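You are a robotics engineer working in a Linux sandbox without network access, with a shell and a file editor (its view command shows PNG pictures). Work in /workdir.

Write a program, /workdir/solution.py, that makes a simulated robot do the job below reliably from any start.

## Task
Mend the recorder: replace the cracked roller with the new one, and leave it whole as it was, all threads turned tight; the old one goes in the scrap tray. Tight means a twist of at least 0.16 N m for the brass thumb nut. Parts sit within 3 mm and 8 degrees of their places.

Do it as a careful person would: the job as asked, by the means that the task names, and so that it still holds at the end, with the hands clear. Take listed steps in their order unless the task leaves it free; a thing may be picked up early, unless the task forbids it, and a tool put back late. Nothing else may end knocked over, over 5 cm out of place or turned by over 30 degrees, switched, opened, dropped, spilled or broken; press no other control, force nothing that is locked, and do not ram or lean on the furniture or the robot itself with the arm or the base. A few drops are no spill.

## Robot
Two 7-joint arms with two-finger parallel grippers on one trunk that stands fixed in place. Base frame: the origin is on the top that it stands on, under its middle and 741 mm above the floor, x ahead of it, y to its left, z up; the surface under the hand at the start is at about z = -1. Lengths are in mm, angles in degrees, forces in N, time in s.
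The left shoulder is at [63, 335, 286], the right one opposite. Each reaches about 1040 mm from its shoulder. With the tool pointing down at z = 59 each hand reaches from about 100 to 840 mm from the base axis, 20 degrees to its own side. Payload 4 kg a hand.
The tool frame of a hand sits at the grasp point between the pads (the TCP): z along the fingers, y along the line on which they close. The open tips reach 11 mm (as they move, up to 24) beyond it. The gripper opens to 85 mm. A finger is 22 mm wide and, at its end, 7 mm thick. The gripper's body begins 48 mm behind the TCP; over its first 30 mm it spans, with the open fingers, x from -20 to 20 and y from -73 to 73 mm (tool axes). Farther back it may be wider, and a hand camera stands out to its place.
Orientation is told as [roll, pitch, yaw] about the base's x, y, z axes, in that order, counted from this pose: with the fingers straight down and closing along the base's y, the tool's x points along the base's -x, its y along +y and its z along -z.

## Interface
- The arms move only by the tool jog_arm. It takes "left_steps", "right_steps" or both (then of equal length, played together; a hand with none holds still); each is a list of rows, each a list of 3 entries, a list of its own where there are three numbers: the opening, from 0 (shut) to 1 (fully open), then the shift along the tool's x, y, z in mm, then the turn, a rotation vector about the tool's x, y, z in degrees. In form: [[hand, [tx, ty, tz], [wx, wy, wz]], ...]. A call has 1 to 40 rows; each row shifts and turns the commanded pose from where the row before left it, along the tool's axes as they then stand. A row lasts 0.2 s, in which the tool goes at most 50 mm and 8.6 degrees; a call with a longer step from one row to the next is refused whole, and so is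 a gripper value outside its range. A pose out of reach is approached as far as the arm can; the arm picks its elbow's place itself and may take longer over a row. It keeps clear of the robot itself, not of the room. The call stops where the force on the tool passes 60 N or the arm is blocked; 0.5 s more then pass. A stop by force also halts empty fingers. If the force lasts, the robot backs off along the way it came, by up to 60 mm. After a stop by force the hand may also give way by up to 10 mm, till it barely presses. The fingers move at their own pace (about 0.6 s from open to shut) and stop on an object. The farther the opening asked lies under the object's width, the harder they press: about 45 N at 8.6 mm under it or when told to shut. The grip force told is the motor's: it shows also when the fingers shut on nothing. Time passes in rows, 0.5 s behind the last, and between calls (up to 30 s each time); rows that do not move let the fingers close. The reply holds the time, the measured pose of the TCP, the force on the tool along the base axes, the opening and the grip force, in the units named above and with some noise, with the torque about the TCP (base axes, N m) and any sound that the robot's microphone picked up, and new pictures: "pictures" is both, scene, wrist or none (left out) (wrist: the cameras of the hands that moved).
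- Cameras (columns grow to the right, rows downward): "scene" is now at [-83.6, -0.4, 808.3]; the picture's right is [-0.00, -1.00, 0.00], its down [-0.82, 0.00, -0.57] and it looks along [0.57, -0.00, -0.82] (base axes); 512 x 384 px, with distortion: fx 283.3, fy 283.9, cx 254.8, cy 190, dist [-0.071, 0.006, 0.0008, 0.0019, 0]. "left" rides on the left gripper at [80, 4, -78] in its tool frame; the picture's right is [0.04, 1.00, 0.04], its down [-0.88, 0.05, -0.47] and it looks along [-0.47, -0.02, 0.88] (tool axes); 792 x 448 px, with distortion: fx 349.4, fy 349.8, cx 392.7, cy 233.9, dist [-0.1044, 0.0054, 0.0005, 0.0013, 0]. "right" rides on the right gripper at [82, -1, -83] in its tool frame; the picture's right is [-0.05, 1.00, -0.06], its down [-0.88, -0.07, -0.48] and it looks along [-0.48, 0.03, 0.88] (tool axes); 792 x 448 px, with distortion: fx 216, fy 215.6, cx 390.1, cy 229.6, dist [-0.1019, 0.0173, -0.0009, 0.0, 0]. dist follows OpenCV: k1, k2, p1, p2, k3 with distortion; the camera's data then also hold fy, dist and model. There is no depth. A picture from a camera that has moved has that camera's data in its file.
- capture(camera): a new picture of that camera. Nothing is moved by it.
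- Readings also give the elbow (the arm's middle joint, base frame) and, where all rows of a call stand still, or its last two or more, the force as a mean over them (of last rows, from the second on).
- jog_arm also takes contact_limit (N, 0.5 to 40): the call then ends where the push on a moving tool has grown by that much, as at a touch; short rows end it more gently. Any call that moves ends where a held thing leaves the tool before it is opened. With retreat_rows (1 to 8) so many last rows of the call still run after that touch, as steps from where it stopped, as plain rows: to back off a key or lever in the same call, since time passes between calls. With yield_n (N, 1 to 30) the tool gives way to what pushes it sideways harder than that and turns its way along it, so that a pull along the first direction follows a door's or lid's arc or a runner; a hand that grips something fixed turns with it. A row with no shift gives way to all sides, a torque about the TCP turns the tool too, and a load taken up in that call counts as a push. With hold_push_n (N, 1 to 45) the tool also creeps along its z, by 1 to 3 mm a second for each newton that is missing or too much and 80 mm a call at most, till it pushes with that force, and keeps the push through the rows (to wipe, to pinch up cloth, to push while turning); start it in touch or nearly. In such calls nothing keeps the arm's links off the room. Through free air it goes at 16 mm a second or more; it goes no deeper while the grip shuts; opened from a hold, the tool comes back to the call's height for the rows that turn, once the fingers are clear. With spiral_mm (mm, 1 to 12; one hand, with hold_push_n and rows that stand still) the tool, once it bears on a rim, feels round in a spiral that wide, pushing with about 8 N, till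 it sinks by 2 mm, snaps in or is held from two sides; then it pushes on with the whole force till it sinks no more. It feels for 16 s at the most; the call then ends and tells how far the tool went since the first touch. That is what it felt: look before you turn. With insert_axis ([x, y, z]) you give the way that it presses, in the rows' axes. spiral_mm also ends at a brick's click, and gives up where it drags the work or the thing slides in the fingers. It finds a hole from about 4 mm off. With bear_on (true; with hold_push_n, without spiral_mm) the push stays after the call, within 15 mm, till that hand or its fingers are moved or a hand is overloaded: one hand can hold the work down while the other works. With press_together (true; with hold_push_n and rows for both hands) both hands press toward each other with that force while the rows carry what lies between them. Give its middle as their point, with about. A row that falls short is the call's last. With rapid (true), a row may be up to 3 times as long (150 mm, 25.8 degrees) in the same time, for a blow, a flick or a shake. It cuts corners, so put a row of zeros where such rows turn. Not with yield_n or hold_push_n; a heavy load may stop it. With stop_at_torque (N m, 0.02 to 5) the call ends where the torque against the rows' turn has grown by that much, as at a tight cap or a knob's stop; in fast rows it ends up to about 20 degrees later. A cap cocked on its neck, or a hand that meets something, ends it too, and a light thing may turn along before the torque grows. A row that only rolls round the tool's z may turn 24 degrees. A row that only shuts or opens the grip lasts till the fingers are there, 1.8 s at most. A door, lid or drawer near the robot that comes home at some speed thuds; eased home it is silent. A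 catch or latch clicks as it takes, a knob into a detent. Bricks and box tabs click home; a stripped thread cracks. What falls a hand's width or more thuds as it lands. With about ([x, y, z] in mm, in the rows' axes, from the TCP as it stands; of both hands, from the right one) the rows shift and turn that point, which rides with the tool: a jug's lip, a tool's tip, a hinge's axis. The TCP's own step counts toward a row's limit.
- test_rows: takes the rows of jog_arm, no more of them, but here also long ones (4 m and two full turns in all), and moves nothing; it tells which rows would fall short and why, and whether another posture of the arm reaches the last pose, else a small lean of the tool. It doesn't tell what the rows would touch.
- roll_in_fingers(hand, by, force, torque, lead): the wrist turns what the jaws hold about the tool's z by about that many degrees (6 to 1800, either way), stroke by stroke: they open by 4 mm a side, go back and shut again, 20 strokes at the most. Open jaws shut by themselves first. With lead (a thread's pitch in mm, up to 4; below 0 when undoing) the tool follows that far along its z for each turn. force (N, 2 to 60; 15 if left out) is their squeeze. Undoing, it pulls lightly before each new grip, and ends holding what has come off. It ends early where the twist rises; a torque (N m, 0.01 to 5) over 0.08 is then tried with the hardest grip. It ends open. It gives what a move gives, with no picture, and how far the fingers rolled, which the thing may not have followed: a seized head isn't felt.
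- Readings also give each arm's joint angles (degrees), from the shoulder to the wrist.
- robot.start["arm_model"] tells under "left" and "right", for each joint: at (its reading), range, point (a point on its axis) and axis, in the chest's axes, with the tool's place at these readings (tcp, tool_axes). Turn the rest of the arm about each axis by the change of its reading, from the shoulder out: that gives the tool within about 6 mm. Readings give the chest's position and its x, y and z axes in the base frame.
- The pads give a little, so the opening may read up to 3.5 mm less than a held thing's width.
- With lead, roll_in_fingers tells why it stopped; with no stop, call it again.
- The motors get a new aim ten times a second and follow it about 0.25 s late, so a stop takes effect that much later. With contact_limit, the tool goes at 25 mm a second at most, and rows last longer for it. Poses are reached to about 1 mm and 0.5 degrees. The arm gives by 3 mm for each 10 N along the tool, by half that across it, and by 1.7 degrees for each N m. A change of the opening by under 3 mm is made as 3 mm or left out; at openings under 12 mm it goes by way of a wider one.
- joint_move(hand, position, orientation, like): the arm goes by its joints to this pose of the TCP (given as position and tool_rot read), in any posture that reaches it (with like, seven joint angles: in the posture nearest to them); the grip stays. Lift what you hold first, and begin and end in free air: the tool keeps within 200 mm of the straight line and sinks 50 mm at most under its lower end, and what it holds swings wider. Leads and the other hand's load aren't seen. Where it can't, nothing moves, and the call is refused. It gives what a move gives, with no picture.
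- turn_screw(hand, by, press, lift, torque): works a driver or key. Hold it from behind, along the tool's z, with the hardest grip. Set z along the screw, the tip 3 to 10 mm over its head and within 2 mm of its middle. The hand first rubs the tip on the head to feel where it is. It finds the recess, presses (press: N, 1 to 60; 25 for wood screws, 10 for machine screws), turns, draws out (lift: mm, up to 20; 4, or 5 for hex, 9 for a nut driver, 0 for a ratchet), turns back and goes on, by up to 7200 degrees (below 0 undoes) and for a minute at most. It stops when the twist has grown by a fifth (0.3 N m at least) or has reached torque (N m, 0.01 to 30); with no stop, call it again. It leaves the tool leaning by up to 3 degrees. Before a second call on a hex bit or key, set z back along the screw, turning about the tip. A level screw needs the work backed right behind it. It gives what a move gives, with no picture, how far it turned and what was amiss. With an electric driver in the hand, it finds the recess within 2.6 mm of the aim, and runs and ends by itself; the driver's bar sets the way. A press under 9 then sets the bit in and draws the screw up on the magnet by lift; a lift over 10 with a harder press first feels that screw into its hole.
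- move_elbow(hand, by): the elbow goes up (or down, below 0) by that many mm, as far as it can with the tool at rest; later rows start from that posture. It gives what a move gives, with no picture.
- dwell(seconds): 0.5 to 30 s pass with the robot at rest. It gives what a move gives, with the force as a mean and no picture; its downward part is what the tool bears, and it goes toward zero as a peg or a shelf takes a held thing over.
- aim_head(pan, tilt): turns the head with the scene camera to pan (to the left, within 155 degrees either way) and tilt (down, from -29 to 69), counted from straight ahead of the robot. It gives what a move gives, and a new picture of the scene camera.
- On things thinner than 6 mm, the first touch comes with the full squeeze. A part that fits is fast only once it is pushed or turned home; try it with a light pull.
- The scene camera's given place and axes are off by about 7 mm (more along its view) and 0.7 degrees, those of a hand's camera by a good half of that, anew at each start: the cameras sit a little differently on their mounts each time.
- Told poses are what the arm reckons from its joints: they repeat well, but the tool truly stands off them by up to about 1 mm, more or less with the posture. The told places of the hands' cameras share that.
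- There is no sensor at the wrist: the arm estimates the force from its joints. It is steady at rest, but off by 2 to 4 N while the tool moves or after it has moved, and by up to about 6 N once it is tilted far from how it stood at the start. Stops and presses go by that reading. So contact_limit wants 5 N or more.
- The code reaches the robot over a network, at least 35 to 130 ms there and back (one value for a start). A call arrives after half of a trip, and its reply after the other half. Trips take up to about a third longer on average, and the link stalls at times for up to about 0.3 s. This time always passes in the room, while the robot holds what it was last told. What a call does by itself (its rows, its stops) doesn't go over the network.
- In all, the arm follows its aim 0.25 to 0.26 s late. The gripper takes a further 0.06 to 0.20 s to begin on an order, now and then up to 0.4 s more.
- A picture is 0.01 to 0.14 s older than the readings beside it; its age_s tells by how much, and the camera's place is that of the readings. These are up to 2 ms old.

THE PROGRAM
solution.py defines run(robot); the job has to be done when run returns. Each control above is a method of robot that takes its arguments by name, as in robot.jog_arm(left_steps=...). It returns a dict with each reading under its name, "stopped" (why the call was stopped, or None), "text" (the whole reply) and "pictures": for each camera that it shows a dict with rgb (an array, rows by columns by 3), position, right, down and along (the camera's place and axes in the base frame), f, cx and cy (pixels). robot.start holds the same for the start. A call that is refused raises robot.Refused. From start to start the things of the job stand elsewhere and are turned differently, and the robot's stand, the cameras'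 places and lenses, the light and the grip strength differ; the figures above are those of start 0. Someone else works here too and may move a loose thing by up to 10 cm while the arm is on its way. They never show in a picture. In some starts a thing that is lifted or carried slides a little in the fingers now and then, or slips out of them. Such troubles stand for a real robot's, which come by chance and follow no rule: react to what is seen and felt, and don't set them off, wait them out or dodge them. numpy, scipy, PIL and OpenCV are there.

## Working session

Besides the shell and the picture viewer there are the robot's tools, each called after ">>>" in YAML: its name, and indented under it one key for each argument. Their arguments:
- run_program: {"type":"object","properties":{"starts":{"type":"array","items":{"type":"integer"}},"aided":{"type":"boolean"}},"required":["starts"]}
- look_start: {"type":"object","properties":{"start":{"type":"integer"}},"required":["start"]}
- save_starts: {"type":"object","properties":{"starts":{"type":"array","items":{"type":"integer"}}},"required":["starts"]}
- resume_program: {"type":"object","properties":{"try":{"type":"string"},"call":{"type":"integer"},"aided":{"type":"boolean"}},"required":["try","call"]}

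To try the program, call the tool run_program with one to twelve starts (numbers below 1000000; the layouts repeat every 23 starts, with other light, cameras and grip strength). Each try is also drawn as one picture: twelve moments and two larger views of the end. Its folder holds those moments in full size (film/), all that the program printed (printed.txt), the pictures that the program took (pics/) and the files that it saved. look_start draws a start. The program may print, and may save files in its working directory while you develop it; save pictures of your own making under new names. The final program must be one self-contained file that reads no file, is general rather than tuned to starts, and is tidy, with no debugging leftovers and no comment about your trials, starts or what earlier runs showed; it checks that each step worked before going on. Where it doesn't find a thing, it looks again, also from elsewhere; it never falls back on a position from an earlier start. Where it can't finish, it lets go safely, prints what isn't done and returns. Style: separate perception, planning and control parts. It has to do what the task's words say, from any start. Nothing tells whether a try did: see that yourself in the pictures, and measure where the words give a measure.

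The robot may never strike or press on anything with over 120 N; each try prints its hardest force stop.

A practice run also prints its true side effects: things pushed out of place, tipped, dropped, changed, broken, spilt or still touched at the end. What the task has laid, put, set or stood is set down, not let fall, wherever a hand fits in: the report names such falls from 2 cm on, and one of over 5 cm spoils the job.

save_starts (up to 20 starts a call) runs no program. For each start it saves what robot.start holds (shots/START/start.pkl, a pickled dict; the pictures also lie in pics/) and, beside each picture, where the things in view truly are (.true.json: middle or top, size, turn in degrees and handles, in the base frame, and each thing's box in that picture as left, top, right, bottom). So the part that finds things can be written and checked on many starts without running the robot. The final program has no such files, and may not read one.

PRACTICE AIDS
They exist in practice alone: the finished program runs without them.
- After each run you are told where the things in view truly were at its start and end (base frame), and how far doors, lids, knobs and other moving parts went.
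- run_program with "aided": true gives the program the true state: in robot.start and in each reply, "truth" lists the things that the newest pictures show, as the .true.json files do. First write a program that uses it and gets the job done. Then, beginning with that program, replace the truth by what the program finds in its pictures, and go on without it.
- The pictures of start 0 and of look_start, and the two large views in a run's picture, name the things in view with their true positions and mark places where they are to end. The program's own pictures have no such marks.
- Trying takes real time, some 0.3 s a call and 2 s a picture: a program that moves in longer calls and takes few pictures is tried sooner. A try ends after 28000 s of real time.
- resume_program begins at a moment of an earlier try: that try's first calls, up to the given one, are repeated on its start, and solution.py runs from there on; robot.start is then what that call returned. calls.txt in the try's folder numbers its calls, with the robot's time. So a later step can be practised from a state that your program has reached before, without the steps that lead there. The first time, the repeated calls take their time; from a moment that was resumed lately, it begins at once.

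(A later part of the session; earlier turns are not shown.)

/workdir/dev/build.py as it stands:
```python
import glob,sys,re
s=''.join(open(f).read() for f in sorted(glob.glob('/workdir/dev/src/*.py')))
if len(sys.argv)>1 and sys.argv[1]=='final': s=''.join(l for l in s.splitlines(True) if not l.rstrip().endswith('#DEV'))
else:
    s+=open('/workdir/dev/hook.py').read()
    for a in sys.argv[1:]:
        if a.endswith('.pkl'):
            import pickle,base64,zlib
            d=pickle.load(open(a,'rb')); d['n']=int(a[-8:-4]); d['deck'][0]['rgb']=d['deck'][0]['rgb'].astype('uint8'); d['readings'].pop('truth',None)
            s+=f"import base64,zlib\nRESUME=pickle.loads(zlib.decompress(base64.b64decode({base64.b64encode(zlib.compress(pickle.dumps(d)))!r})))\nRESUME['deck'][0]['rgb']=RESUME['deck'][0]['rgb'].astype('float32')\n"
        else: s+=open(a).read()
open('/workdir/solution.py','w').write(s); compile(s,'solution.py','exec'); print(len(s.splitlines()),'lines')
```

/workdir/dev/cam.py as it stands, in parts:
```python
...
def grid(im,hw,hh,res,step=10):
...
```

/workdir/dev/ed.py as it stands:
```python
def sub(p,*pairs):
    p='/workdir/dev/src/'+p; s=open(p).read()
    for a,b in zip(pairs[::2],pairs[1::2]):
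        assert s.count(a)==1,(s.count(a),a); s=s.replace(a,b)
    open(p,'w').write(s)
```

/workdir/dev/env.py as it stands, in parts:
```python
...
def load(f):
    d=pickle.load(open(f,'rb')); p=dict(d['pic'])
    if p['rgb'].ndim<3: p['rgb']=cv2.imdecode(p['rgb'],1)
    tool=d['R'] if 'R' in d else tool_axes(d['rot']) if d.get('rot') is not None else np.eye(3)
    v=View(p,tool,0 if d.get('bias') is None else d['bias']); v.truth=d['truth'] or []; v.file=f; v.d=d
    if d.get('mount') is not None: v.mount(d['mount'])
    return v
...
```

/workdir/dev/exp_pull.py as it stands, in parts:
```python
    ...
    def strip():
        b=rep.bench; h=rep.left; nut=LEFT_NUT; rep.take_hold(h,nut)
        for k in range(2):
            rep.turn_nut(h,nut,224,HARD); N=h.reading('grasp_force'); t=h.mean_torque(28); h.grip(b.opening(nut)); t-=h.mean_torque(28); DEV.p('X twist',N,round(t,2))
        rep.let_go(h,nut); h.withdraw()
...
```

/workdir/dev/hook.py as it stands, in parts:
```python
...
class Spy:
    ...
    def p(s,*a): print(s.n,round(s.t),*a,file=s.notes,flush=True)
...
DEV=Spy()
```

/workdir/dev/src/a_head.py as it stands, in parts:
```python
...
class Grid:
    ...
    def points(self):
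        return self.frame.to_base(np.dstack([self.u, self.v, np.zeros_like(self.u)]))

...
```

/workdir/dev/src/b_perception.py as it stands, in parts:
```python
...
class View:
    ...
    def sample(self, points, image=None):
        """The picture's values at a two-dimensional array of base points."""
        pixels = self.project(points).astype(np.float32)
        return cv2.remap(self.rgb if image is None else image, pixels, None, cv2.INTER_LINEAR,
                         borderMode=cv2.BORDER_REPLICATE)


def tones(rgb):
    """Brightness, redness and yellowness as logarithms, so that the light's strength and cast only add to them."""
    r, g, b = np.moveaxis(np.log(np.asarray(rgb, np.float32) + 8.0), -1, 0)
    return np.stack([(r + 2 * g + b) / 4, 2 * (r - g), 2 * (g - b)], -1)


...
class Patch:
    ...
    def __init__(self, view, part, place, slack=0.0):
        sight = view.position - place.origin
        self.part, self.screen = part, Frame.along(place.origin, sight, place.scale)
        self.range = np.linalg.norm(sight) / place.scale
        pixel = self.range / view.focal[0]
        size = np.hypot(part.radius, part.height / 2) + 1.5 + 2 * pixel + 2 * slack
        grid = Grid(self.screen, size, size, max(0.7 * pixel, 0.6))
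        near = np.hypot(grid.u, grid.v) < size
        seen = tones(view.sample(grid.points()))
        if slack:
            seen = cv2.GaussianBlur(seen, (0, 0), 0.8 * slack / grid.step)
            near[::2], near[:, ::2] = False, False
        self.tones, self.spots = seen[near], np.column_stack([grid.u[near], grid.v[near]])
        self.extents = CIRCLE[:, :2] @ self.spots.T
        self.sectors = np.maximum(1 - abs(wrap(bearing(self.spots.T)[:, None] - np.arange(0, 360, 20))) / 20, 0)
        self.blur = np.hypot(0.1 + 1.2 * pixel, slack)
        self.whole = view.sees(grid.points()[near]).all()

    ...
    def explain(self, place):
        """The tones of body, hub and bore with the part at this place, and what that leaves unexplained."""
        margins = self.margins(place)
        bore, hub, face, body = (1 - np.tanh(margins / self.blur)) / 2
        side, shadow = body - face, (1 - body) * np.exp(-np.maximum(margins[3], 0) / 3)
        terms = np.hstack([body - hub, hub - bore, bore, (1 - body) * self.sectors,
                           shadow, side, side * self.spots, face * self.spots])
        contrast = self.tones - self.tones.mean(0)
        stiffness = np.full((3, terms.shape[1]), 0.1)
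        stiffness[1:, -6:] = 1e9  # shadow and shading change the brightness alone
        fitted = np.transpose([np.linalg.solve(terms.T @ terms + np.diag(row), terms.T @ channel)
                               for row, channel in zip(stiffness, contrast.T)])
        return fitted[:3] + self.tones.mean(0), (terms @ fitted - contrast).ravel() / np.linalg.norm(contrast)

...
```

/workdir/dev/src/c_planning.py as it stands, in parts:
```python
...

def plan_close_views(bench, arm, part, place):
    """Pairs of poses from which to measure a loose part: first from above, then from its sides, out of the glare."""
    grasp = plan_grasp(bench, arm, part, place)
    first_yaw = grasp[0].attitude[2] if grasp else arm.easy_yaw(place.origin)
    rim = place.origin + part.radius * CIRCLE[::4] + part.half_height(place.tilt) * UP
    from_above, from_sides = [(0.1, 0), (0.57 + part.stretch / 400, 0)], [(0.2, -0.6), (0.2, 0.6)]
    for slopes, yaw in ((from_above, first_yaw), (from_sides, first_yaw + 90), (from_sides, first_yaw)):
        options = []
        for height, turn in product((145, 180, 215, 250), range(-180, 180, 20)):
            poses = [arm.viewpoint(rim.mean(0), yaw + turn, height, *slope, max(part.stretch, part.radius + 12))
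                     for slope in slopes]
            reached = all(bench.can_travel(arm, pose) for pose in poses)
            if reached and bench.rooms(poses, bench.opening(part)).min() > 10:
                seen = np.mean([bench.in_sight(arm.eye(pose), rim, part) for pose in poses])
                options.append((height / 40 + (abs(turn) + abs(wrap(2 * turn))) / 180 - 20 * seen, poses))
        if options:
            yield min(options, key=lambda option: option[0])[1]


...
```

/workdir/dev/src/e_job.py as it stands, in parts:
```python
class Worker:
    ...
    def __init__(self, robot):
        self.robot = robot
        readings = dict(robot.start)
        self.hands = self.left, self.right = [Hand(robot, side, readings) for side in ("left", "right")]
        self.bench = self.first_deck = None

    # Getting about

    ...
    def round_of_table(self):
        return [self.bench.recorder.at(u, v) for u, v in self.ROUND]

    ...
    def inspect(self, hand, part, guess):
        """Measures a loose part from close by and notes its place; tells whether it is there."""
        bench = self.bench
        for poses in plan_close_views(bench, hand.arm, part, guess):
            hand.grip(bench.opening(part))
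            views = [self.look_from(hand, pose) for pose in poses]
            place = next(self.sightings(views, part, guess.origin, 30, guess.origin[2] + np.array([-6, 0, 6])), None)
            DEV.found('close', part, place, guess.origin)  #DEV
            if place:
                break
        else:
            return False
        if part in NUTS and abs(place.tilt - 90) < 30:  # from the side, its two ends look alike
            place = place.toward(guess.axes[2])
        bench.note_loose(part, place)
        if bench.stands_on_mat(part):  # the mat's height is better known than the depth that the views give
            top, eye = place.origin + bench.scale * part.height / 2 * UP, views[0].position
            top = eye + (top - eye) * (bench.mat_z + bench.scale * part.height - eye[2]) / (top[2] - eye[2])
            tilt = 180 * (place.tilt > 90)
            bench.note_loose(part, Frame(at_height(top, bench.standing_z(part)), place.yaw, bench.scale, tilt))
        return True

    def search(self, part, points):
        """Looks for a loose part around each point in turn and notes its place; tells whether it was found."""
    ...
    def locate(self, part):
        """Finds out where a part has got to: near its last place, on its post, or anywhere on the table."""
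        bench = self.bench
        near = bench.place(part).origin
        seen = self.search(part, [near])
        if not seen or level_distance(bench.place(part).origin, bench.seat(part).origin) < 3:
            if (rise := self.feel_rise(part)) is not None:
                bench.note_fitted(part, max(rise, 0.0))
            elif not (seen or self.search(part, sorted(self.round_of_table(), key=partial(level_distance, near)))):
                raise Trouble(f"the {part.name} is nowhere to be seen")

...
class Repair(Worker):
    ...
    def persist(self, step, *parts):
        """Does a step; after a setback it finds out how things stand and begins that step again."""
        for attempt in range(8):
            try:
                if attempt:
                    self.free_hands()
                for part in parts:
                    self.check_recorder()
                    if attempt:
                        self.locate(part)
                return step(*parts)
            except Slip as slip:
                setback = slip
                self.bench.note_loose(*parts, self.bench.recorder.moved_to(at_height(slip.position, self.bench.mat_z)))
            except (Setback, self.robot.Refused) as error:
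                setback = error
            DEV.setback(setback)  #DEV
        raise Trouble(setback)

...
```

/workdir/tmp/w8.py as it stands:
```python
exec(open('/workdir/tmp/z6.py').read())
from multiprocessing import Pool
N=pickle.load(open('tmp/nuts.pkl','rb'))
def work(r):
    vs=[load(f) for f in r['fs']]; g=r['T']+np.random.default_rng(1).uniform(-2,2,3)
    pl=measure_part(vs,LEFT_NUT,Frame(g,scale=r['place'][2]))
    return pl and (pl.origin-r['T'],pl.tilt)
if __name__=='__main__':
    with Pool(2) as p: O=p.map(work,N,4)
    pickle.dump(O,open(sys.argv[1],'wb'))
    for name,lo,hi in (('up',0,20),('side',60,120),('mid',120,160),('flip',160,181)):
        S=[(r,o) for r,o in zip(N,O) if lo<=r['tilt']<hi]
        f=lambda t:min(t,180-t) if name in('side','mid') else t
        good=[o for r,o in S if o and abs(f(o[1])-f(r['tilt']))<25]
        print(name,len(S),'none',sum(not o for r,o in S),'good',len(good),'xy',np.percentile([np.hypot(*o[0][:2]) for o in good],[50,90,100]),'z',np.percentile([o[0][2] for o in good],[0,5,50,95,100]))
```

```bash
cd /workdir && cat > tmp/w9.py <<'E'
import pickle,sys,numpy as np
np.set_printoptions(precision=2,suppress=True,linewidth=200)
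N=pickle.load(open('tmp/nuts.pkl','rb'))
for a in sys.argv[1:]:
    O=pickle.load(open(a,'rb'))
    for name,lo,hi in (('up',0,20),('side',60,120),('mid',120,160),('flip',160,181)):
        S=[(r,o) for r,o in zip(N,O) if lo<=r['tilt']<hi]
        f=lambda t:min(t,180-t) if name in('side','mid') else t
        good=[o for r,o in S if o and abs(f(o[1])-f(r['tilt']))<25]
        print(a,name,len(S),'none',sum(not o for r,o in S),'good',len(good),*(('xy',np.percentile([np.hypot(*o[0][:2]) for o in good],[50,90,100]),'z',np.percentile([o[0][2] for o in good],[0,5,50,95,100])) if good else [(r['tilt'],o and round(o[1])) for r,o in S]))
E
sed -i '/for name,lo,hi/,$d' tmp/w8.py
python - <<'E'
exec(open('dev/ed.py').read())
sub('b_perception.py','''        stiffness[1:, -6:] = 1e9  # shadow and shading change the brightness alone
''','''        stiffness[1:, -6:-2 if self.part.glare else None] = 1e9  # shading changes the brightness alone, unlike glare
''')
sub('c_planning.py','''def plan_close_views(bench, arm, part, place):
    """Pairs of poses from which to measure a loose part: first from above, then from its sides, out of the glare."""
''','''def plan_close_views(bench, arm, part, place, attempt):
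    """Pairs of poses from which to measure a loose part: from above and, out of the glare, from its sides.

    Later attempts begin with another pair, so that a misleading sight does not keep coming back."""
''','''    for slopes, yaw in ((from_above, first_yaw), (from_sides, first_yaw + 90), (from_sides, first_yaw)):
''','''    ways, first = [(from_above, first_yaw), (from_sides, first_yaw + 90), (from_sides, first_yaw)], attempt // 2 % 3
    for slopes, yaw in ways[first:] + ways[:first]:
''')
sub('e_job.py','plan_close_views(bench, hand.arm, part, guess)','plan_close_views(bench, hand.arm, part, guess, self.attempt)',
'''        self.bench = self.first_deck = None
''','''        self.bench = self.first_deck = None
        self.attempt = 0  # at the present step
''','''        for attempt in range(8):
            try:
''','''        for attempt in range(8):
            self.attempt = attempt
            try:
''')
E
time python tmp/w8.py tmp/o_new.pkl; python tmp/w9.py tmp/o_old.pkl tmp/o_new.pkl
```

```text
tmp/o_old.pkl up 426 none 0 good 419 xy [0.68 1.17 2.11] z [-2.7  -1.65  0.14  1.99  3.21]
tmp/o_old.pkl side 85 none 4 good 80 xy [1.65 2.59 3.58] z [-5.55 -4.62 -1.26  0.87  1.45]
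tmp/o_old.pkl mid 14 none 0 good 0 (140, 180) (140, 180) (140, 180) (140, 180) (140, 180) (140, 180) (140, 180) (140, 180) (140, 180) (140, 180) (140, 180) (140, 180) (140, 180) (140, 180)
tmp/o_old.pkl flip 48 none 0 good 48 xy [0.77 1.67 2.59] z [-2.38 -1.96  0.35  3.13  3.35]
tmp/o_new.pkl up 426 none 1 good 423 xy [0.67 1.22 2.15] z [-2.39 -1.24  0.5   2.48  6.19]
tmp/o_new.pkl side 85 none 34 good 51 xy [1.43 2.11 2.55] z [-5.47 -5.   -2.1  -0.58 -0.13]
tmp/o_new.pkl mid 14 none 0 good 0 (140, 180) (140, 180) (140, 180) (140, 180) (140, 180) (140, 180) (140, 180) (140, 180) (140, 180) (140, 180) (140, 180) (140, 180) (140, 180) (140, 180)
tmp/o_new.pkl flip 48 none 0 good 48 xy [0.78 1.28 2.4 ] z [-1.26 -0.78  1.33  4.02  4.33]
real	5m49.831s
user	11m33.047s
sys	0m1.044s
```

```bash
cd /workdir && python - <<'E'
exec(open('dev/ed.py').read())
sub('b_perception.py','''-6:-2 if self.part.glare else None]''','''-6:-2 if self.glaring else None]''',
'''        seen = tones(view.sample(grid.points()))
        if slack:
''','''        rgb = view.sample(grid.points())
        seen, self.glaring = tones(rgb), part.glare and np.mean(rgb[np.hypot(grid.u, grid.v) < 9, 0] > 240) > 0.4
        if slack:
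''')
E
time python tmp/w8.py tmp/o_new.pkl; python tmp/w9.py tmp/o_new.pkl | grep -v mid; python - <<'E'
import pickle,numpy as np
N=pickle.load(open('/workdir/tmp/nuts.pkl','rb')); O=pickle.load(open('/workdir/tmp/o_new.pkl','rb'))
for r,o in zip(N,O):
    if r['tilt']<20 and (not o or o[1]>20 or abs(o[0][2])>3): print(r['fs'][0],r['local'],o and (o[0].round(1),round(o[1])))
E
```

```text
tmp/o_new.pkl up 426 none 1 good 424 xy [0.67 1.18 2.16] z [-2.7  -1.48  0.25  2.02  3.21]
tmp/o_new.pkl side 85 none 4 good 80 xy [1.65 2.59 3.58] z [-5.55 -4.62 -1.26  0.87  1.45]
tmp/o_new.pkl flip 48 none 0 good 48 xy [0.8  1.38 2.47] z [-1.71 -1.59  0.57  3.28  3.81]
runs/038_start16/v1625_left.pkl [129.0, -26.0, -27.0] None
runs/045_start128/v0344_left.pkl [153.0, -44.0, -98.0] (array([0.3, 0.7, 3.1]), 0)
runs/045_start129/v0532_left.pkl [173.0, -72.0, -102.0] (array([0.1, 1.1, 3.2]), 0)
runs/048_start147/v0915_left.pkl [223.0, -95.0, -112.0] (array([-5.4,  0.6, -8. ]), 78)
real	5m14.384s
user	10m22.566s
sys	0m0.928s
```

```bash
cd /workdir && cat > dev/exp_views.py <<'E'
_pcv=plan_close_views; _k=[0]
def plan_close_views(bench,arm,part,place,attempt):
    _k[0]+=1; a=2*((_k[0]+int(bench.recorder.yaw))%3); DEV.p('way',a//2)
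    return _pcv(bench,arm,part,place,a)
E
python dev/build.py dev/exp_views.py
```

```text
1722 lines
```

>>> run_program:
  starts: [153,154,155,156,157,158,159,160]
  aided: true

```text
start 153: the program ran to its end; ended at 1360 s after 828 calls; force stops 0; side effects: none; picture: runs/049_start153/film.png
truly, at the start (base frame, mm): new roller middle [634.0, -91.0, 17.0], turned -167.0 degrees; head cover middle [517.0, -5.0, 104.0], turned 87.0 degrees; brass thumb nut middle [514.0, -59.0, 130.0], turned 87.0 degrees; brass thumb nut middle [520.0, 49.0, 130.0], turned 87.0 degrees; reel scrap top [435.0, -219.0, 15.0], turned 174.0 degrees; reel tape recorder middle [457.0, -2.0, 72.0], turned 87.0 degrees; recorder leaflet middle [214.0, -32.0, 129.0], turned 93.0 degrees; recorder project board middle [500.0, 0.0, 12.0], turned 88.0 degrees; scrap tray middle [435.0, -219.0, 22.0], turned 174.0 degrees; red patch plug middle [447.0, 425.0, 6.0], turned 111.0 degrees; orange patch plug middle [369.0, 446.0, 6.0], turned -10.0 degrees
truly, at the end (base frame, mm): head cover middle [516.0, -6.0, 104.0], turned 86.0 degrees; brass thumb nut middle [513.0, -59.0, 130.0], turned 103.0 degrees; brass thumb nut middle [520.0, 49.0, 130.0], turned -87.0 degrees; cracked roller middle [434.0, -220.0, 21.0], turned -11.0 degrees; reel scrap top [435.0, -219.0, 15.0], turned 174.0 degrees; red patch plug middle [447.0, 425.0, 6.0], turned 111.0 degrees; red patch plug middle [424.0, 488.0, 6.0], turned 127.0 degrees; orange patch plug middle [369.0, 446.0, 6.0], turned -10.0 degrees; tour t-shirt middle [263.0, -478.0, 34.0], its own corners (two of the hem, then the upper outer ends) [[241.0, -417.0, 1.0], [286.0, -469.0, 1.0], [249.0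, -583.0, 1.0], [223.0, -501.0, 0.0]], the middle of its top edge [241.0, -493.0, 76.0], 17% lying open; orange patch plug middle [333.0, 447.0, 6.0], turned -167.0 degrees; red patch lead middle [431.0, 546.0, 5.0]; orange patch lead middle [354.0, 555.0, 2.0]; scrap tray middle [435.0, -219.0, 22.0], turned 174.0 degrees
The new roller is in, the recorder is whole again and the cracked roller is in the scrap tray.

start 154: the program ran to its end; ended at 1454 s after 834 calls; force stops 0; side effects: none; picture: runs/049_start154/film.png
truly, at the start (base frame, mm): new roller middle [563.0, -330.0, 17.0], turned 103.0 degrees; head cover middle [539.0, -42.0, 104.0], turned 87.0 degrees; brass thumb nut middle [537.0, -98.0, 131.0], turned 87.0 degrees; brass thumb nut middle [542.0, 13.0, 131.0], turned 87.0 degrees; reel scrap top [443.0, -301.0, 12.0], turned 41.0 degrees; recorder leaflet middle [182.0, 35.0, 122.0], turned 90.0 degrees; reel tape recorder middle [478.0, -39.0, 71.0], turned 87.0 degrees; scrap tray middle [443.0, -301.0, 19.0], turned 41.0 degrees; recorder project board middle [514.0, -53.0, 9.0], turned 93.0 degrees; tour t-shirt middle [318.0, -548.0, 31.0], its own corners (two of the hem, then the upper outer ends) [[291.0, -490.0, -2.0], [341.0, -538.0, -2.0], [312.0, -655.0, -2.0], [281.0, -575.0, -3.0]], the middle of its top edge [297.0, -565.0, 73.0], 17% lying open; orange patch plug middle [352.0, 351.0, 3.0], turned -76.0 degrees
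truly, at the end (base frame, mm): head cover middle [540.0, -42.0, 104.0], turned 87.0 degrees; brass thumb nut middle [537.0, -97.0, 131.0], turned 58.0 degrees; brass thumb nut middle [543.0, 14.0, 131.0], turned -171.0 degrees; cracked roller middle [442.0, -300.0, 18.0], turned 36.0 degrees; reel scrap top [444.0, -301.0, 12.0], turned 41.0 degrees; tour t-shirt middle [318.0, -548.0, 31.0], its own corners (two of the hem, then the upper outer ends) [[291.0, -490.0, -2.0], [341.0, -538.0, -2.0], [312.0, -655.0, -2.0], [281.0, -575.0, -3.0]], the middle of its top edge [297.0, -565.0, 73.0], 17% lying open; red patch plug middle [418.0, 391.0, 8.0], turned -2.0 degrees; red patch lead middle [434.0, 468.0, 0.0]; red patch plug middle [412.0, 359.0, 3.0], turned 155.0 degrees; orange patch lead middle [325.0, 458.0, -1.0]; scrap tray middle [444.0, -301.0, 19.0], turned 41.0 degrees; orange patch plug middle [352.0, 351.0, 3.0], turned -76.0 degrees; orange patch plug middle [298.0, 348.0, 3.0], turned -170.0 degrees
The new roller is in, the recorder is whole again and the cracked roller is in the scrap tray.

start 155: the program ran to its end; ended at 1553 s after 910 calls; force stops 0; side effects: none; picture: runs/049_start155/film.png
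truly, at the start (base frame, mm): new roller middle [604.0, -230.0, 11.0], turned -13.0 degrees; head cover middle [571.0, -54.0, 96.0], turned 90.0 degrees; brass thumb nut middle [571.0, -107.0, 122.0], turned 90.0 degrees; brass thumb nut middle [571.0, -1.0, 122.0], turned 90.0 degrees; reel scrap top [413.0, -266.0, 9.0], turned -94.0 degrees; scrap tray middle [413.0, -266.0, 16.0], turned -94.0 degrees; recorder leaflet middle [188.0, -36.0, 125.0], turned 88.0 degrees; reel tape recorder middle [512.0, -54.0, 65.0], turned 90.0 degrees; tour t-shirt middle [265.0, -509.0, 29.0], its own corners (two of the hem, then the upper outer ends) [[245.0, -447.0, -5.0], [289.0, -501.0, -5.0], [246.0, -613.0, -5.0], [224.0, -530.0, -5.0]], the middle of its top edge [242.0, -523.0, 70.0], 17% lying open; recorder project board middle [521.0, -41.0, 6.0], turned 86.0 degrees
truly, at the end (base frame, mm): head cover middle [571.0, -56.0, 96.0], turned 90.0 degrees; brass thumb nut middle [571.0, -108.0, 122.0], turned -81.0 degrees; brass thumb nut middle [570.0, -2.0, 122.0], turned 52.0 degrees; cracked roller middle [414.0, -266.0, 15.0], turned 9.0 degrees; reel scrap top [413.0, -266.0, 9.0], turned -94.0 degrees; orange patch plug middle [409.0, 410.0, 0.0], turned -14.0 degrees; red patch plug middle [448.0, 407.0, 0.0], turned -172.0 degrees; orange patch plug middle [373.0, 413.0, 0.0], turned -166.0 degrees; red patch plug middle [483.0, 405.0, 0.0], turned -48.0 degrees; tour t-shirt middle [265.0, -509.0, 29.0], its own corners (two of the hem, then the upper outer ends) [[245.0, -447.0, -5.0], [289.0, -501.0, -5.0], [246.0, -613.0, -5.0], [224.0, -530.0, -5.0]], the middle of its top edge [242.0, -523.0, 70.0], 17% lying open; orange patch lead middle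 [399.0, 520.0, -4.0]; red patch lead middle [474.0, 514.0, -4.0]; scrap tray middle [413.0, -266.0, 16.0], turned -94.0 degrees
The new roller is in, the recorder is whole again and the cracked roller is in the scrap tray.

start 156: the program ran to its end; ended at 1529 s after 940 calls; force stops 0; side effects: none; picture: runs/049_start156/film.png
truly, at the start (base frame, mm): head cover middle [610.0, 156.0, 104.0], turned 86.0 degrees; brass thumb nut middle [607.0, 102.0, 130.0], turned 86.0 degrees; brass thumb nut middle [614.0, 210.0, 130.0], turned 86.0 degrees; reel scrap top [507.0, -146.0, 16.0], turned 22.0 degrees; recorder leaflet middle [270.0, 296.0, 128.0], turned 73.0 degrees; reel tape recorder middle [550.0, 160.0, 72.0], turned 86.0 degrees; scrap tray middle [506.0, -147.0, 23.0], turned 22.0 degrees; tour t-shirt middle [285.0, -295.0, 34.0], its own corners (two of the hem, then the upper outer ends) [[268.0, -232.0, 0.0], [309.0, -288.0, 0.0], [262.0, -398.0, 0.0], [244.0, -314.0, 0.0]], the middle of its top edge [262.0, -308.0, 75.0], 17% lying open; recorder project board middle [560.0, 163.0, 11.0], turned 83.0 degrees
truly, at the end (base frame, mm): head cover middle [613.0, 155.0, 104.0], turned 86.0 degrees; brass thumb nut middle [608.0, 101.0, 130.0], turned 137.0 degrees; brass thumb nut middle [615.0, 210.0, 130.0], turned 124.0 degrees; cracked roller middle [505.0, -145.0, 22.0], turned 13.0 degrees; reel scrap top [508.0, -148.0, 16.0], turned 22.0 degrees; recorder leaflet middle [270.0, 296.0, 128.0], turned 73.0 degrees; tour t-shirt middle [285.0, -295.0, 34.0], its own corners (two of the hem, then the upper outer ends) [[268.0, -232.0, 0.0], [309.0, -288.0, 0.0], [262.0, -398.0, 0.0], [244.0, -314.0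, 0.0]], the middle of its top edge [262.0, -308.0, 75.0], 17% lying open; red patch plug middle [556.0, 558.0, 5.0], turned -170.0 degrees; orange patch plug middle [385.0, 623.0, 5.0], turned -158.0 degrees; orange patch plug middle [454.0, 668.0, 5.0], turned 11.0 degrees; red patch lead middle [510.0, 674.0, 1.0]
The new roller is in, the recorder is whole again and the cracked roller is in the scrap tray.

start 157: the program ran to its end; ended at 1873 s after 1270 calls; force stops 0; side effects: none; picture: runs/049_start157/film.png
truly, at the start (base frame, mm): new roller middle [627.0, -78.0, 14.0], turned 95.0 degrees; head cover middle [575.0, 143.0, 100.0], turned 78.0 degrees; brass thumb nut middle [564.0, 91.0, 127.0], turned 78.0 degrees; brass thumb nut middle [586.0, 195.0, 127.0], turned 78.0 degrees; reel scrap top [549.0, -159.0, 15.0], turned 161.0 degrees; reel tape recorder middle [517.0, 156.0, 69.0], turned 78.0 degrees; scrap tray middle [549.0, -160.0, 22.0], turned 161.0 degrees; recorder project board middle [540.0, 142.0, 10.0], turned 86.0 degrees; tour t-shirt middle [288.0, -328.0, 32.0], its own corners (two of the hem, then the upper outer ends) [[267.0, -266.0, -1.0], [311.0, -320.0, -1.0], [269.0, -432.0, -1.0], [247.0, -349.0, -2.0]], the middle of its top edge [265.0, -342.0, 74.0], 17% lying open; recorder leaflet middle [199.0, 44.0, 126.0], turned 88.0 degrees
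truly, at the end (base frame, mm): head cover middle [578.0, 143.0, 100.0], turned 78.0 degrees; brass thumb nut middle [566.0, 91.0, 127.0], turned -77.0 degrees; brass thumb nut middle [588.0, 195.0, 127.0], turned 29.0 degrees; cracked roller middle [551.0, -161.0, 21.0], turned 104.0 degrees; reel scrap top [550.0, -161.0, 15.0], turned 160.0 degrees; tour t-shirt middle [288.0, -328.0, 32.0], its own corners (two of the hem, then the upper outer ends) [[267.0, -266.0, -1.0], [311.0, -320.0, -1.0], [269.0, -432.0, -1.0], [247.0, -349.0, -2.0]], the middle of its top edge [265.0, -342.0, 74.0], 17% lying open; orange patch plug middle [424.0, 590.0, 4.0], turned -12.0 degrees; orange patch plug middle [389.0, 593.0, 4.0], turned -172.0 degrees; red patch plug middle [467.0, 605.0, 4.0], turned -5.0 degrees; red patch plug middle [543.0, 601.0, 4.0], turned -9.0 degrees
The new roller is in, the recorder is whole again and the cracked roller is in the scrap tray.

start 158: the program ran to its end; ended at 1541 s after 948 calls; force stops 0; side effects: none; picture: runs/049_start158/film.png
truly, at the start (base frame, mm): new roller middle [584.0, -253.0, 9.0], turned 8.0 degrees; head cover middle [537.0, -73.0, 97.0], turned 79.0 degrees; brass thumb nut middle [527.0, -126.0, 123.0], turned 79.0 degrees; brass thumb nut middle [547.0, -20.0, 123.0], turned 79.0 degrees; reel scrap top [412.0, -325.0, 7.0], turned -138.0 degrees; reel tape recorder middle [478.0, -62.0, 65.0], turned 79.0 degrees; recorder leaflet middle [211.0, 42.0, 115.0], turned 81.0 degrees; scrap tray middle [412.0, -325.0, 14.0], turned -138.0 degrees; recorder project board middle [509.0, -66.0, 5.0], turned 85.0 degrees; tour t-shirt middle [249.0, -532.0, 27.0], its own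 corners (two of the hem, then the upper outer ends) [[230.0, -470.0, -7.0], [273.0, -524.0, -7.0], [229.0, -636.0, -7.0], [208.0, -552.0, -7.0]], the middle of its top edge [226.0, -545.0, 69.0], 17% lying open
truly, at the end (base frame, mm): head cover middle [537.0, -73.0, 96.0], turned 79.0 degrees; brass thumb nut middle [527.0, -126.0, 123.0], turned -150.0 degrees; brass thumb nut middle [548.0, -20.0, 123.0], turned -57.0 degrees; cracked roller middle [414.0, -325.0, 13.0], turned 31.0 degrees; reel scrap top [413.0, -325.0, 7.0], turned -138.0 degrees; red patch plug middle [455.0, 418.0, -1.0], turned -149.0 degrees; red patch plug middle [500.0, 439.0, -1.0], turned -142.0 degrees; red patch lead middle [416.0, 519.0, -4.0]; orange patch lead middle [384.0, 490.0, -5.0]; orange patch plug middle [382.0, 375.0, -1.0], turned -14.0 degrees; scrap tray middle [413.0, -325.0, 14.0], turned -138.0 degrees; orange patch plug middle [364.0, 388.0, -1.0], turned -5.0 degrees; tour t-shirt middle [249.0, -532.0, 27.0], its own corners (two of the hem, then the upper outer ends) [[230.0, -470.0, -7.0], [273.0, -524.0, -7.0], [229.0, -636.0, -7.0], [208.0, -552.0, -7.0]], the middle of its top edge [226.0, -545.0, 69.0], 17% lying open
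The new roller is in, the recorder is whole again and the cracked roller is in the scrap tray.

start 159: the program ran to its end; ended at 1375 s after 817 calls; force stops 0; side effects: none; picture: runs/049_start159/film.png
truly, at the start (base frame, mm): new roller middle [623.0, -225.0, 9.0], turned -40.0 degrees; head cover middle [534.0, -48.0, 98.0], turned 95.0 degrees; brass thumb nut middle [538.0, -102.0, 125.0], turned 95.0 degrees; brass thumb nut middle [529.0, 7.0, 125.0], turned 95.0 degrees; reel scrap top [433.0, -315.0, 8.0], turned 95.0 degrees; scrap tray middle [433.0, -315.0, 14.0], turned 95.0 degrees; recorder leaflet middle [207.0, 60.0, 119.0], turned 92.0 degrees; reel tape recorder middle [473.0, -53.0, 66.0], turned 95.0 degrees; tour t-shirt middle [270.0, -509.0, 27.0], its own corners (two of the hem, then the upper outer ends) [[248.0, -448.0, -7.0], [293.0, -500.0, -7.0], [255.0, -614.0, -7.0], [230.0, -532.0, -7.0]], the middle of its top edge [248.0, -524.0, 68.0], 17% lying open; recorder project board middle [507.0, -31.0, 5.0], turned 88.0 degrees
truly, at the end (base frame, mm): head cover middle [534.0, -49.0, 98.0], turned 94.0 degrees; brass thumb nut middle [539.0, -104.0, 125.0], turned -73.0 degrees; brass thumb nut middle [530.0, 6.0, 125.0], turned 36.0 degrees; cracked roller middle [433.0, -317.0, 13.0], turned 63.0 degrees; reel scrap top [433.0, -316.0, 8.0], turned 95.0 degrees; red patch plug middle [418.0, 452.0, -1.0], turned -29.0 degrees; red patch plug middle [424.0, 389.0, -1.0], turned -82.0 degrees; tour t-shirt middle [270.0, -509.0, 27.0], its own corners (two of the hem, then the upper outer ends) [[248.0, -448.0, -7.0], [293.0, -500.0, -7.0], [255.0, -614.0, -7.0], [230.0, -532.0, -7.0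]], the middle of its top edge [248.0, -524.0, 68.0], 17% lying open; scrap tray middle [433.0, -316.0, 14.0], turned 95.0 degrees; orange patch plug middle [366.0, 363.0, -1.0], turned -17.0 degrees; red patch lead middle [510.0, 476.0, -5.0]; orange patch lead middle [348.0, 478.0, -5.0]; orange patch plug middle [315.0, 377.0, -1.0], turned 1.0 degrees
The new roller is in, the recorder is whole again and the cracked roller is in the scrap tray.

start 160: the program ran to its end; ended at 2365 s after 1368 calls; force stops 0; side effects: none; picture: runs/049_start160/film.png
truly, at the start (base frame, mm): head cover middle [568.0, -49.0, 106.0], turned 75.0 degrees; brass thumb nut middle [554.0, -102.0, 133.0], turned 75.0 degrees; brass thumb nut middle [582.0, 5.0, 133.0], turned 75.0 degrees; reel scrap top [403.0, -256.0, 15.0], turned -6.0 degrees; recorder leaflet middle [203.0, 9.0, 129.0], turned 100.0 degrees; reel tape recorder middle [509.0, -33.0, 74.0], turned 75.0 degrees; scrap tray middle [403.0, -256.0, 22.0], turned -6.0 degrees; recorder project board middle [520.0, -40.0, 12.0], turned 86.0 degrees
truly, at the end (base frame, mm): head cover middle [569.0, -50.0, 106.0], turned 75.0 degrees; brass thumb nut middle [554.0, -103.0, 133.0], turned -100.0 degrees; brass thumb nut middle [583.0, 4.0, 133.0], turned 154.0 degrees; cracked roller middle [404.0, -258.0, 21.0], turned -16.0 degrees; reel scrap top [404.0, -256.0, 15.0], turned -6.0 degrees; red patch plug middle [440.0, 405.0, 6.0], turned -175.0 degrees; orange patch plug middle [401.0, 407.0, 6.0], turned -12.0 degrees; red patch plug middle [475.0, 403.0, 6.0], turned -34.0 degrees; orange patch plug middle [365.0, 410.0, 6.0], turned -171.0 degrees; tour t-shirt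 middle [272.0, -512.0, 34.0], its own corners (two of the hem, then the upper outer ends) [[251.0, -451.0, 1.0], [295.0, -504.0, 1.0], [255.0, -617.0, 1.0], [232.0, -534.0, 0.0]], the middle of its top edge [249.0, -526.0, 76.0], 17% lying open; red patch lead middle [464.0, 514.0, 2.0]; orange patch lead middle [389.0, 519.0, 2.0]; scrap tray middle [404.0, -256.0, 22.0], turned -6.0 degrees
The new roller is in, the recorder is whole again and the cracked roller is in the scrap tray.
```

```bash
cd /workdir; python dev/audit.py 'runs/049_*' | cut -c1-330; python - <<'E'
import glob,re,numpy as np,collections
np.set_printoptions(precision=2,suppress=True)
D=collections.defaultdict(list)
for f in sorted(glob.glob('runs/049_*/notes.txt')):
    w=None
    for l in open(f):
        if ' way ' in l: w=int(l.split()[-1])
        m=re.match(r"\d+ \d+ close (.*?) (None|\(array.*?\), (-?\d+)\)) \('true', array\((\[[^]]*\])\), (\d+)",l)
        if m:
            if m[2]=='None' or abs(int(m[3])-int(m[5]))>20: print(f[5:17],w,l.strip()[:150])
            else: D[w>0,m[1]=='cover'].append(eval(m[4]))
for k,v in sorted(D.items()):
    v=np.array(v); print(k,len(v),np.percentile(np.hypot(*v[:,:2].T),[50,90,100]),np.percentile(v[:,2],[0,5,50,95,100]))
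E
grep -c "set down" runs/049_*/notes.txt; grep -v "torques\|way\|twist" runs/049_start160/notes.txt | grep "==\|SETB\|lead\|search" | cut -c1-140 | head -70
```

```text
049_start153 ['4:0.545', '4:0.52'] new 1.2/0 cap 1.4/0 spa 0.9/0 | pop snap | 
049_start154 ['4:0.359', '4:0.415'] new 0.3/0 cap 0.3/0 spa 0.3/0 | pop snap | 365 fit new roller: ers did not get hold of it
049_start155 ['4:0.676', '4:0.697'] new 0.9/0 cap 0.7/0 spa 0.7/0 | pop snap | 554 fit cover: ers did not get hold of it
049_start156 ['5:0.483', '4:0.365'] new 0.1/0 cap 0.3/0 spa 0.5/0 | pop snap | 454 fit spacer: it is not where it was
049_start157 ['12:0.409', '12:0.309'] new 1.7/0 cap 1.2/0 spa 1.9/0 | pop snap | 
049_start158 ['4:0.578', '4:0.465'] new 1.7/0 cap 1.3/0 spa 1.5/0 | pop snap | 504 fit cover: it is not where it was
049_start159 ['4:0.841', '4:0.738'] new 0.7/0 cap 0.6/0 spa 0.8/0 | pop snap | 
049_start160 ['12:0.412', '4:0.334'] new 1.4/0 cap 1.6/0 spa 1.4/0 | pop snap | 147 unscrew left nut: slipped out of the fingers; 193 unscrew left nut: ers did not get hold of it; 241 unscrew left nut: ers did not get hold of it; 268 unscrew left nut: ers did not get hold of it; 295 unscrew left nut: ers did not get hold of it; 
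049_start156 0 438 765 close spacer None ('true', array([ 274., -131., -106.]), 0) 3
049_start156 0 447 778 close spacer None ('true', array([ 274., -131., -106.]), 0) 2
049_start156 0 454 788 close spacer None ('true', array([ 274., -131., -106.]), 0) 3
049_start158 0 490 849 close cover None ('true', array([270.,  -3., -89.]), 0)
049_start158 0 497 860 close cover None ('true', array([270.,  -3., -89.]), 0)
049_start158 0 504 870 close cover None ('true', array([270.,  -3., -89.]), 0)
049_start160 2 163 309 close left nut None ('true', array([58., -6., 11.]), 61) 16
049_start160 2 168 325 close left nut None ('true', array([58., -6., 11.]), 61) 16
049_start160 0 178 348 close left nut None ('true', array([58., -6., 11.]), 61) 16
049_start160 0 183 366 close left nut (array([57., -7., 11.]), 180) ('true', array([-1.27, -0.68, -0.2 ]), 61) 1
049_start160 1 211 416 close left nut None ('true', array([-51.,   1.,   6.]), 0) 16
049_start160 1 216 434 close left nut None ('true', array([-51.,   1.,   6.]), 0) 16
049_start160 1 221 450 close left nut None ('true', array([-51.,   1.,   6.]), 0) 16
049_start160 2 377 782 close left nut None ('true', array([ 44., -17.,  11.]), 90) 16
049_start160 1 1188 2040 close right nut None ('true', array([ 261., -133., -103.]), 0) 10
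049_start160 1 1195 2056 close right nut None ('true', array([ 261., -133., -103.]), 0) 1
049_start160 1 1200 2061 close right nut None ('true', array([ 261., -133., -103.]), 0) 5
(False, False) 19 [0.73 1.58 1.83] [-2.34 -1.57 -0.28  1.06  1.08]
(False, True) 3 [0.45 1.09 1.25] [-0.24 -0.21  0.01  0.08  0.09]
(True, False) 41 [0.78 1.43 1.81] [-1.97 -1.33 -0.55  0.65  0.95]
(True, True) 8 [0.94 1.3  1.35] [-0.87 -0.84 -0.11  0.14  0.15]
runs/049_start153/notes.txt:6
runs/049_start154/notes.txt:6
runs/049_start155/notes.txt:6
runs/049_start156/notes.txt:7
runs/049_start157/notes.txt:8
runs/049_start158/notes.txt:6
runs/049_start159/notes.txt:6
runs/049_start160/notes.txt:8
2 0 == 0 get_bearings
58 86 == 1 find_supplies
73 101 search new roller None ('true', array([ -42.,   76., -104.]), 0) 0
78 117 search new roller None ('true', array([ -42.,   76., -104.]), 0) 16
78 117  lead new roller (array([ -42.,   76., -105.]), 0) ('true', array([-0.62,  0.08, -1.28]), 0) 2
85 130 == 2 unscrew left nut
147 279 SETBACK Slip('it slipped out of the fingers') persist>unscrew>park>set_down>travel>rise_to>shift>jog>note
158 300 search left nut None ('true', array([58., -6., 11.]), 61) 1
158 300  lead left nut (array([58., -7., 10.]), 81) ('true', array([-1.12,  0.6 , -0.3 ]), 61) 2
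193 383 SETBACK Setback('the fingers did not get hold of it') persist>unscrew>take_off>pick_up>take_hold
204 399 search left nut None ('true', array([ 59., -11.,  11.]), 90) 1
204 399  lead left nut (array([-44.,   1.,  15.]), 75) ('true', array([2.18, 6.88, 9.39]), 0) 8
241 502 SETBACK Setback('the fingers did not get hold of it') persist>unscrew>take_hold
252 519 search left nut None ('true', array([ 59., -11.,  11.]), 90) 24
268 553 SETBACK Setback('the fingers did not get hold of it') persist>unscrew>take_hold
279 570 search left nut None ('true', array([ 59., -11.,  11.]), 90) 16
295 606 SETBACK Setback('the fingers did not get hold of it') persist>unscrew>take_hold
306 622 search left nut None ('true', array([ 59., -14.,  11.]), 90) 16
325 661 SETBACK Setback('the fingers did not get hold of it') persist>unscrew>take_hold
336 677 search left nut None ('true', array([ 54., -13.,  11.]), 90) 16
353 714 search left nut None ('true', array([ 44., -17.,  11.]), 90) 16
358 730 search left nut None ('true', array([ 44., -17.,  11.]), 90) 16
365 752 search left nut None ('true', array([ 44., -17.,  11.]), 90) 16
370 768 search left nut None ('true', array([ 44., -17.,  11.]), 90) 16
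370 768  lead left nut (array([ 43., -17.,  10.]), 85) ('true', array([-0.41, -0.68, -0.84]), 90) 2
407 838 == 3 unscrew right nut
477 1007 == 4 take_off cover
498 1043 == 5 pull_off cap
553 1132 == 6 take_off spacer
576 1165 == 7 scrap cracked roller
610 1219 == 8 fit new roller
648 1286 == 9 fit spacer
682 1338 == 10 press_on cap
745 1434 == 11 fit cover
787 1504 == 12 screw_on left nut
1177 2027 == 13 screw_on right nut
1200 2061 SETBACK Setback('it is not where it was') persist>screw_on>start_thread>put_on>fetch>pick_up
1211 2081 search right nut None ('true', array([ 262., -133., -103.]), 0) 5
1211 2081  lead right nut (array([ 262., -133., -102.]), 0) ('true', array([0.05, 0.85, 0.3 ]), 0) 2
1366 2351 == 14 free_hands
```

```bash
cd /workdir && awk '$1>=140 && $1<=407' runs/049_start160/notes.txt | grep -v " way \|SETB" | cut -c1-190; grep twist runs/049_start160/notes.txt runs/049_start157/notes.txt runs/048_start143/notes.txt -h | awk '{printf "%s:%.1f:%s ", $4,$5,$6}'
```

```text
146 278 off after 9
147 279   ! unscrew>park>set_down>travel>rise_to stopped in row 1 (left hand): the held thing left the tool
158 300 search left nut None ('true', array([58., -6., 11.]), 61) 1
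158 300  lead left nut (array([58., -7., 10.]), 81) ('true', array([-1.12,  0.6 , -0.3 ]), 61) 2
163 309 close left nut None ('true', array([58., -6., 11.]), 61) 16
163 309     1.21 [575.77  10.98 137.94] 86 [ 0.86  0.24  1.    0.88 -0.1 ] [ 0.95  0.22  1.    1.19 -0.11]
168 325 close left nut None ('true', array([58., -6., 11.]), 61) 16
168 325     1.38 [575.17  10.79 134.66] 63 [1.06 0.19 1.   0.17 0.37] [1.14 0.29 0.   2.39 0.  ]
173 342 close left nut (array([57., -7., 10.]), 54) ('true', array([-1.46, -0.72, -0.53]), 61) 1
178 348 close left nut None ('true', array([58., -6., 11.]), 61) 16
178 348     1.25 [576.52   9.93 137.87] 0 [0.32 0.3  1.   0.22 0.99] [0.14 0.49 1.   0.52 0.87]
183 366 close left nut (array([57., -7., 11.]), 180) ('true', array([-1.27, -0.68, -0.2 ]), 61) 1
191 380 pick failed False 17.9 [-0.71  0.04  0.2 ]
194 384   ! free_hands>withdraw>rise_to left hand out of reach, approached as far as the arm can: row 3 (row 3: joint 6 at its end (1 is at the shoulder); short by 19.0 mm and 0.0 
204 399 search left nut None ('true', array([ 59., -11.,  11.]), 90) 1
204 399  lead left nut (array([-44.,   1.,  15.]), 75) ('true', array([2.18, 6.88, 9.39]), 0) 8
211 416 close left nut None ('true', array([-51.,   1.,   6.]), 0) 16
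211 416     1.44 [ 558.02 -114.38  130.2 ] 0 [ 0.05  0.46  1.   -0.48  0.92] [0.04 0.34 1.   0.12 0.85]
216 434 close left nut None ('true', array([-51.,   1.,   6.]), 0) 16
216 434     1.19 [ 536.41 -123.44  133.43] 0 [0.05 0.26 1.   0.39 0.93] [ 0.03  0.4   1.   -0.49  0.83]
221 450 close left nut None ('true', array([-51.,   1.,   6.]), 0) 16
221 450     0.99 [ 553.34 -104.28  137.65] 29 [ 0.71  0.21  1.   -0.49  0.87] [ 1.31  0.2   1.   -0.21  0.65]
232 490 felt left nut True 9.3 (array([-9.69,  9.87,  4.84]), 90)
239 500 pick failed True 33.5 [ 0.11 -0.23  8.92]
252 519 search left nut None ('true', array([ 59., -11.,  11.]), 90) 24
259 542 felt left nut True 9.2 (array([-9.69,  9.87,  4.84]), 90)
266 551 pick failed True 32.8 [-0.59 -0.43  8.92]
279 570 search left nut None ('true', array([ 59., -11.,  11.]), 90) 16
288 596 felt left nut True 4.6 (array([-9.66, 10.  ,  4.84]), 90)
293 603 pick failed True 33.3 [-0.06 -0.5  12.92]
306 622 search left nut None ('true', array([ 59., -14.,  11.]), 90) 16
315 647 felt left nut True 4.6 (array([-12.62,  10.12,   4.84]), 90)
323 658 pick failed True 33.5 [1.18 0.12 9.32]
336 677 search left nut None ('true', array([ 54., -13.,  11.]), 90) 16
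346 702 felt left nut False -8.9 (array([-12.9 ,   5.06,   4.84]), 90)
353 714 search left nut None ('true', array([ 44., -17.,  11.]), 90) 16
358 730 search left nut None ('true', array([ 44., -17.,  11.]), 90) 16
365 752 search left nut None ('true', array([ 44., -17.,  11.]), 90) 16
370 768 search left nut None ('true', array([ 44., -17.,  11.]), 90) 16
370 768  lead left nut (array([ 43., -17.,  10.]), 85) ('true', array([-0.41, -0.68, -0.84]), 90) 2
377 782 close left nut None ('true', array([ 44., -17.,  11.]), 90) 16
377 782     1.43 [570.98 -17.78 127.89] 0 [0.09 0.34 1.   0.19 0.91] [0.09 0.41 1.   0.29 0.85]
382 797 close left nut (array([ 43., -18.,  12.]), 82) ('true', array([-1.27, -0.47,  0.95]), 90) 1
389 810 close left nut (array([ 44., -18.,  11.]), 82) ('true', array([-1.22, -0.11,  0.62]), 90) 1
398 821 picked left nut l w 23.7 [-0.14  0.   20.28] -98 (array([ 0.99, -0.88,  0.62]), 90)
405 835 set down left nut [200.69 -56.71] [ 0. 55. 87.] True [-0.61 -0.34 -1.45]
407 838 == 3 unscrew right nut
0:3.5:0.137 1:4.9:0.201 2:6.9:0.294 3:9.6:0.198 4:12.0:0.412 0:3.5:0.334 0:3.5:0.2 1:4.9:0.16 2:6.9:0.236 3:9.6:0.214 4:12.0:0.409 0:3.5:0.107 1:3.5:0.162 2:4.9:0.151 3:6.9:0.203 4:9.6:0.258 5:12.0:0.309 0:3.5:0.101 1:3.5:0.181 2:4.9:0.15 3:6.9:0.256 4:9.6:0.256 5:12.0:0.299 0:3.5:0.182 1:4.9:0.167 2:6.9:0.28 3:9.6:0.307 4:12.0:0.325 
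```

```bash
cd /workdir && python - <<'E'
exec(open('dev/ed.py').read())
sub('e_job.py','''        seen = self.search(part, [near])
''','''        points = [near, *sorted(self.round_of_table(), key=partial(level_distance, near))]
        seen = self.search(part, points[:self.attempt])
''','''self.search(part, sorted(self.round_of_table(), key=partial(level_distance, near)))):''','''self.search(part, points[self.attempt:])):''')
E
grep -n -A12 "def locate" dev/src/e_job.py; python dev/build.py
```

```text
220:    def locate(self, part):
221-        """Finds out where a part has got to: near its last place, on its post, or anywhere on the table."""
222-        bench = self.bench
223-        near = bench.place(part).origin
224-        points = [near, *sorted(self.round_of_table(), key=partial(level_distance, near))]
225-        seen = self.search(part, points[:self.attempt])
226-        if not seen or level_distance(bench.place(part).origin, bench.seat(part).origin) < 3:
227-            if (rise := self.feel_rise(part)) is not None:
228-                bench.note_fitted(part, max(rise, 0.0))
229-            elif not (seen or self.search(part, points[self.attempt:])):
230-                raise Trouble(f"the {part.name} is nowhere to be seen")
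231-
232-    # Handling parts
1719 lines
```

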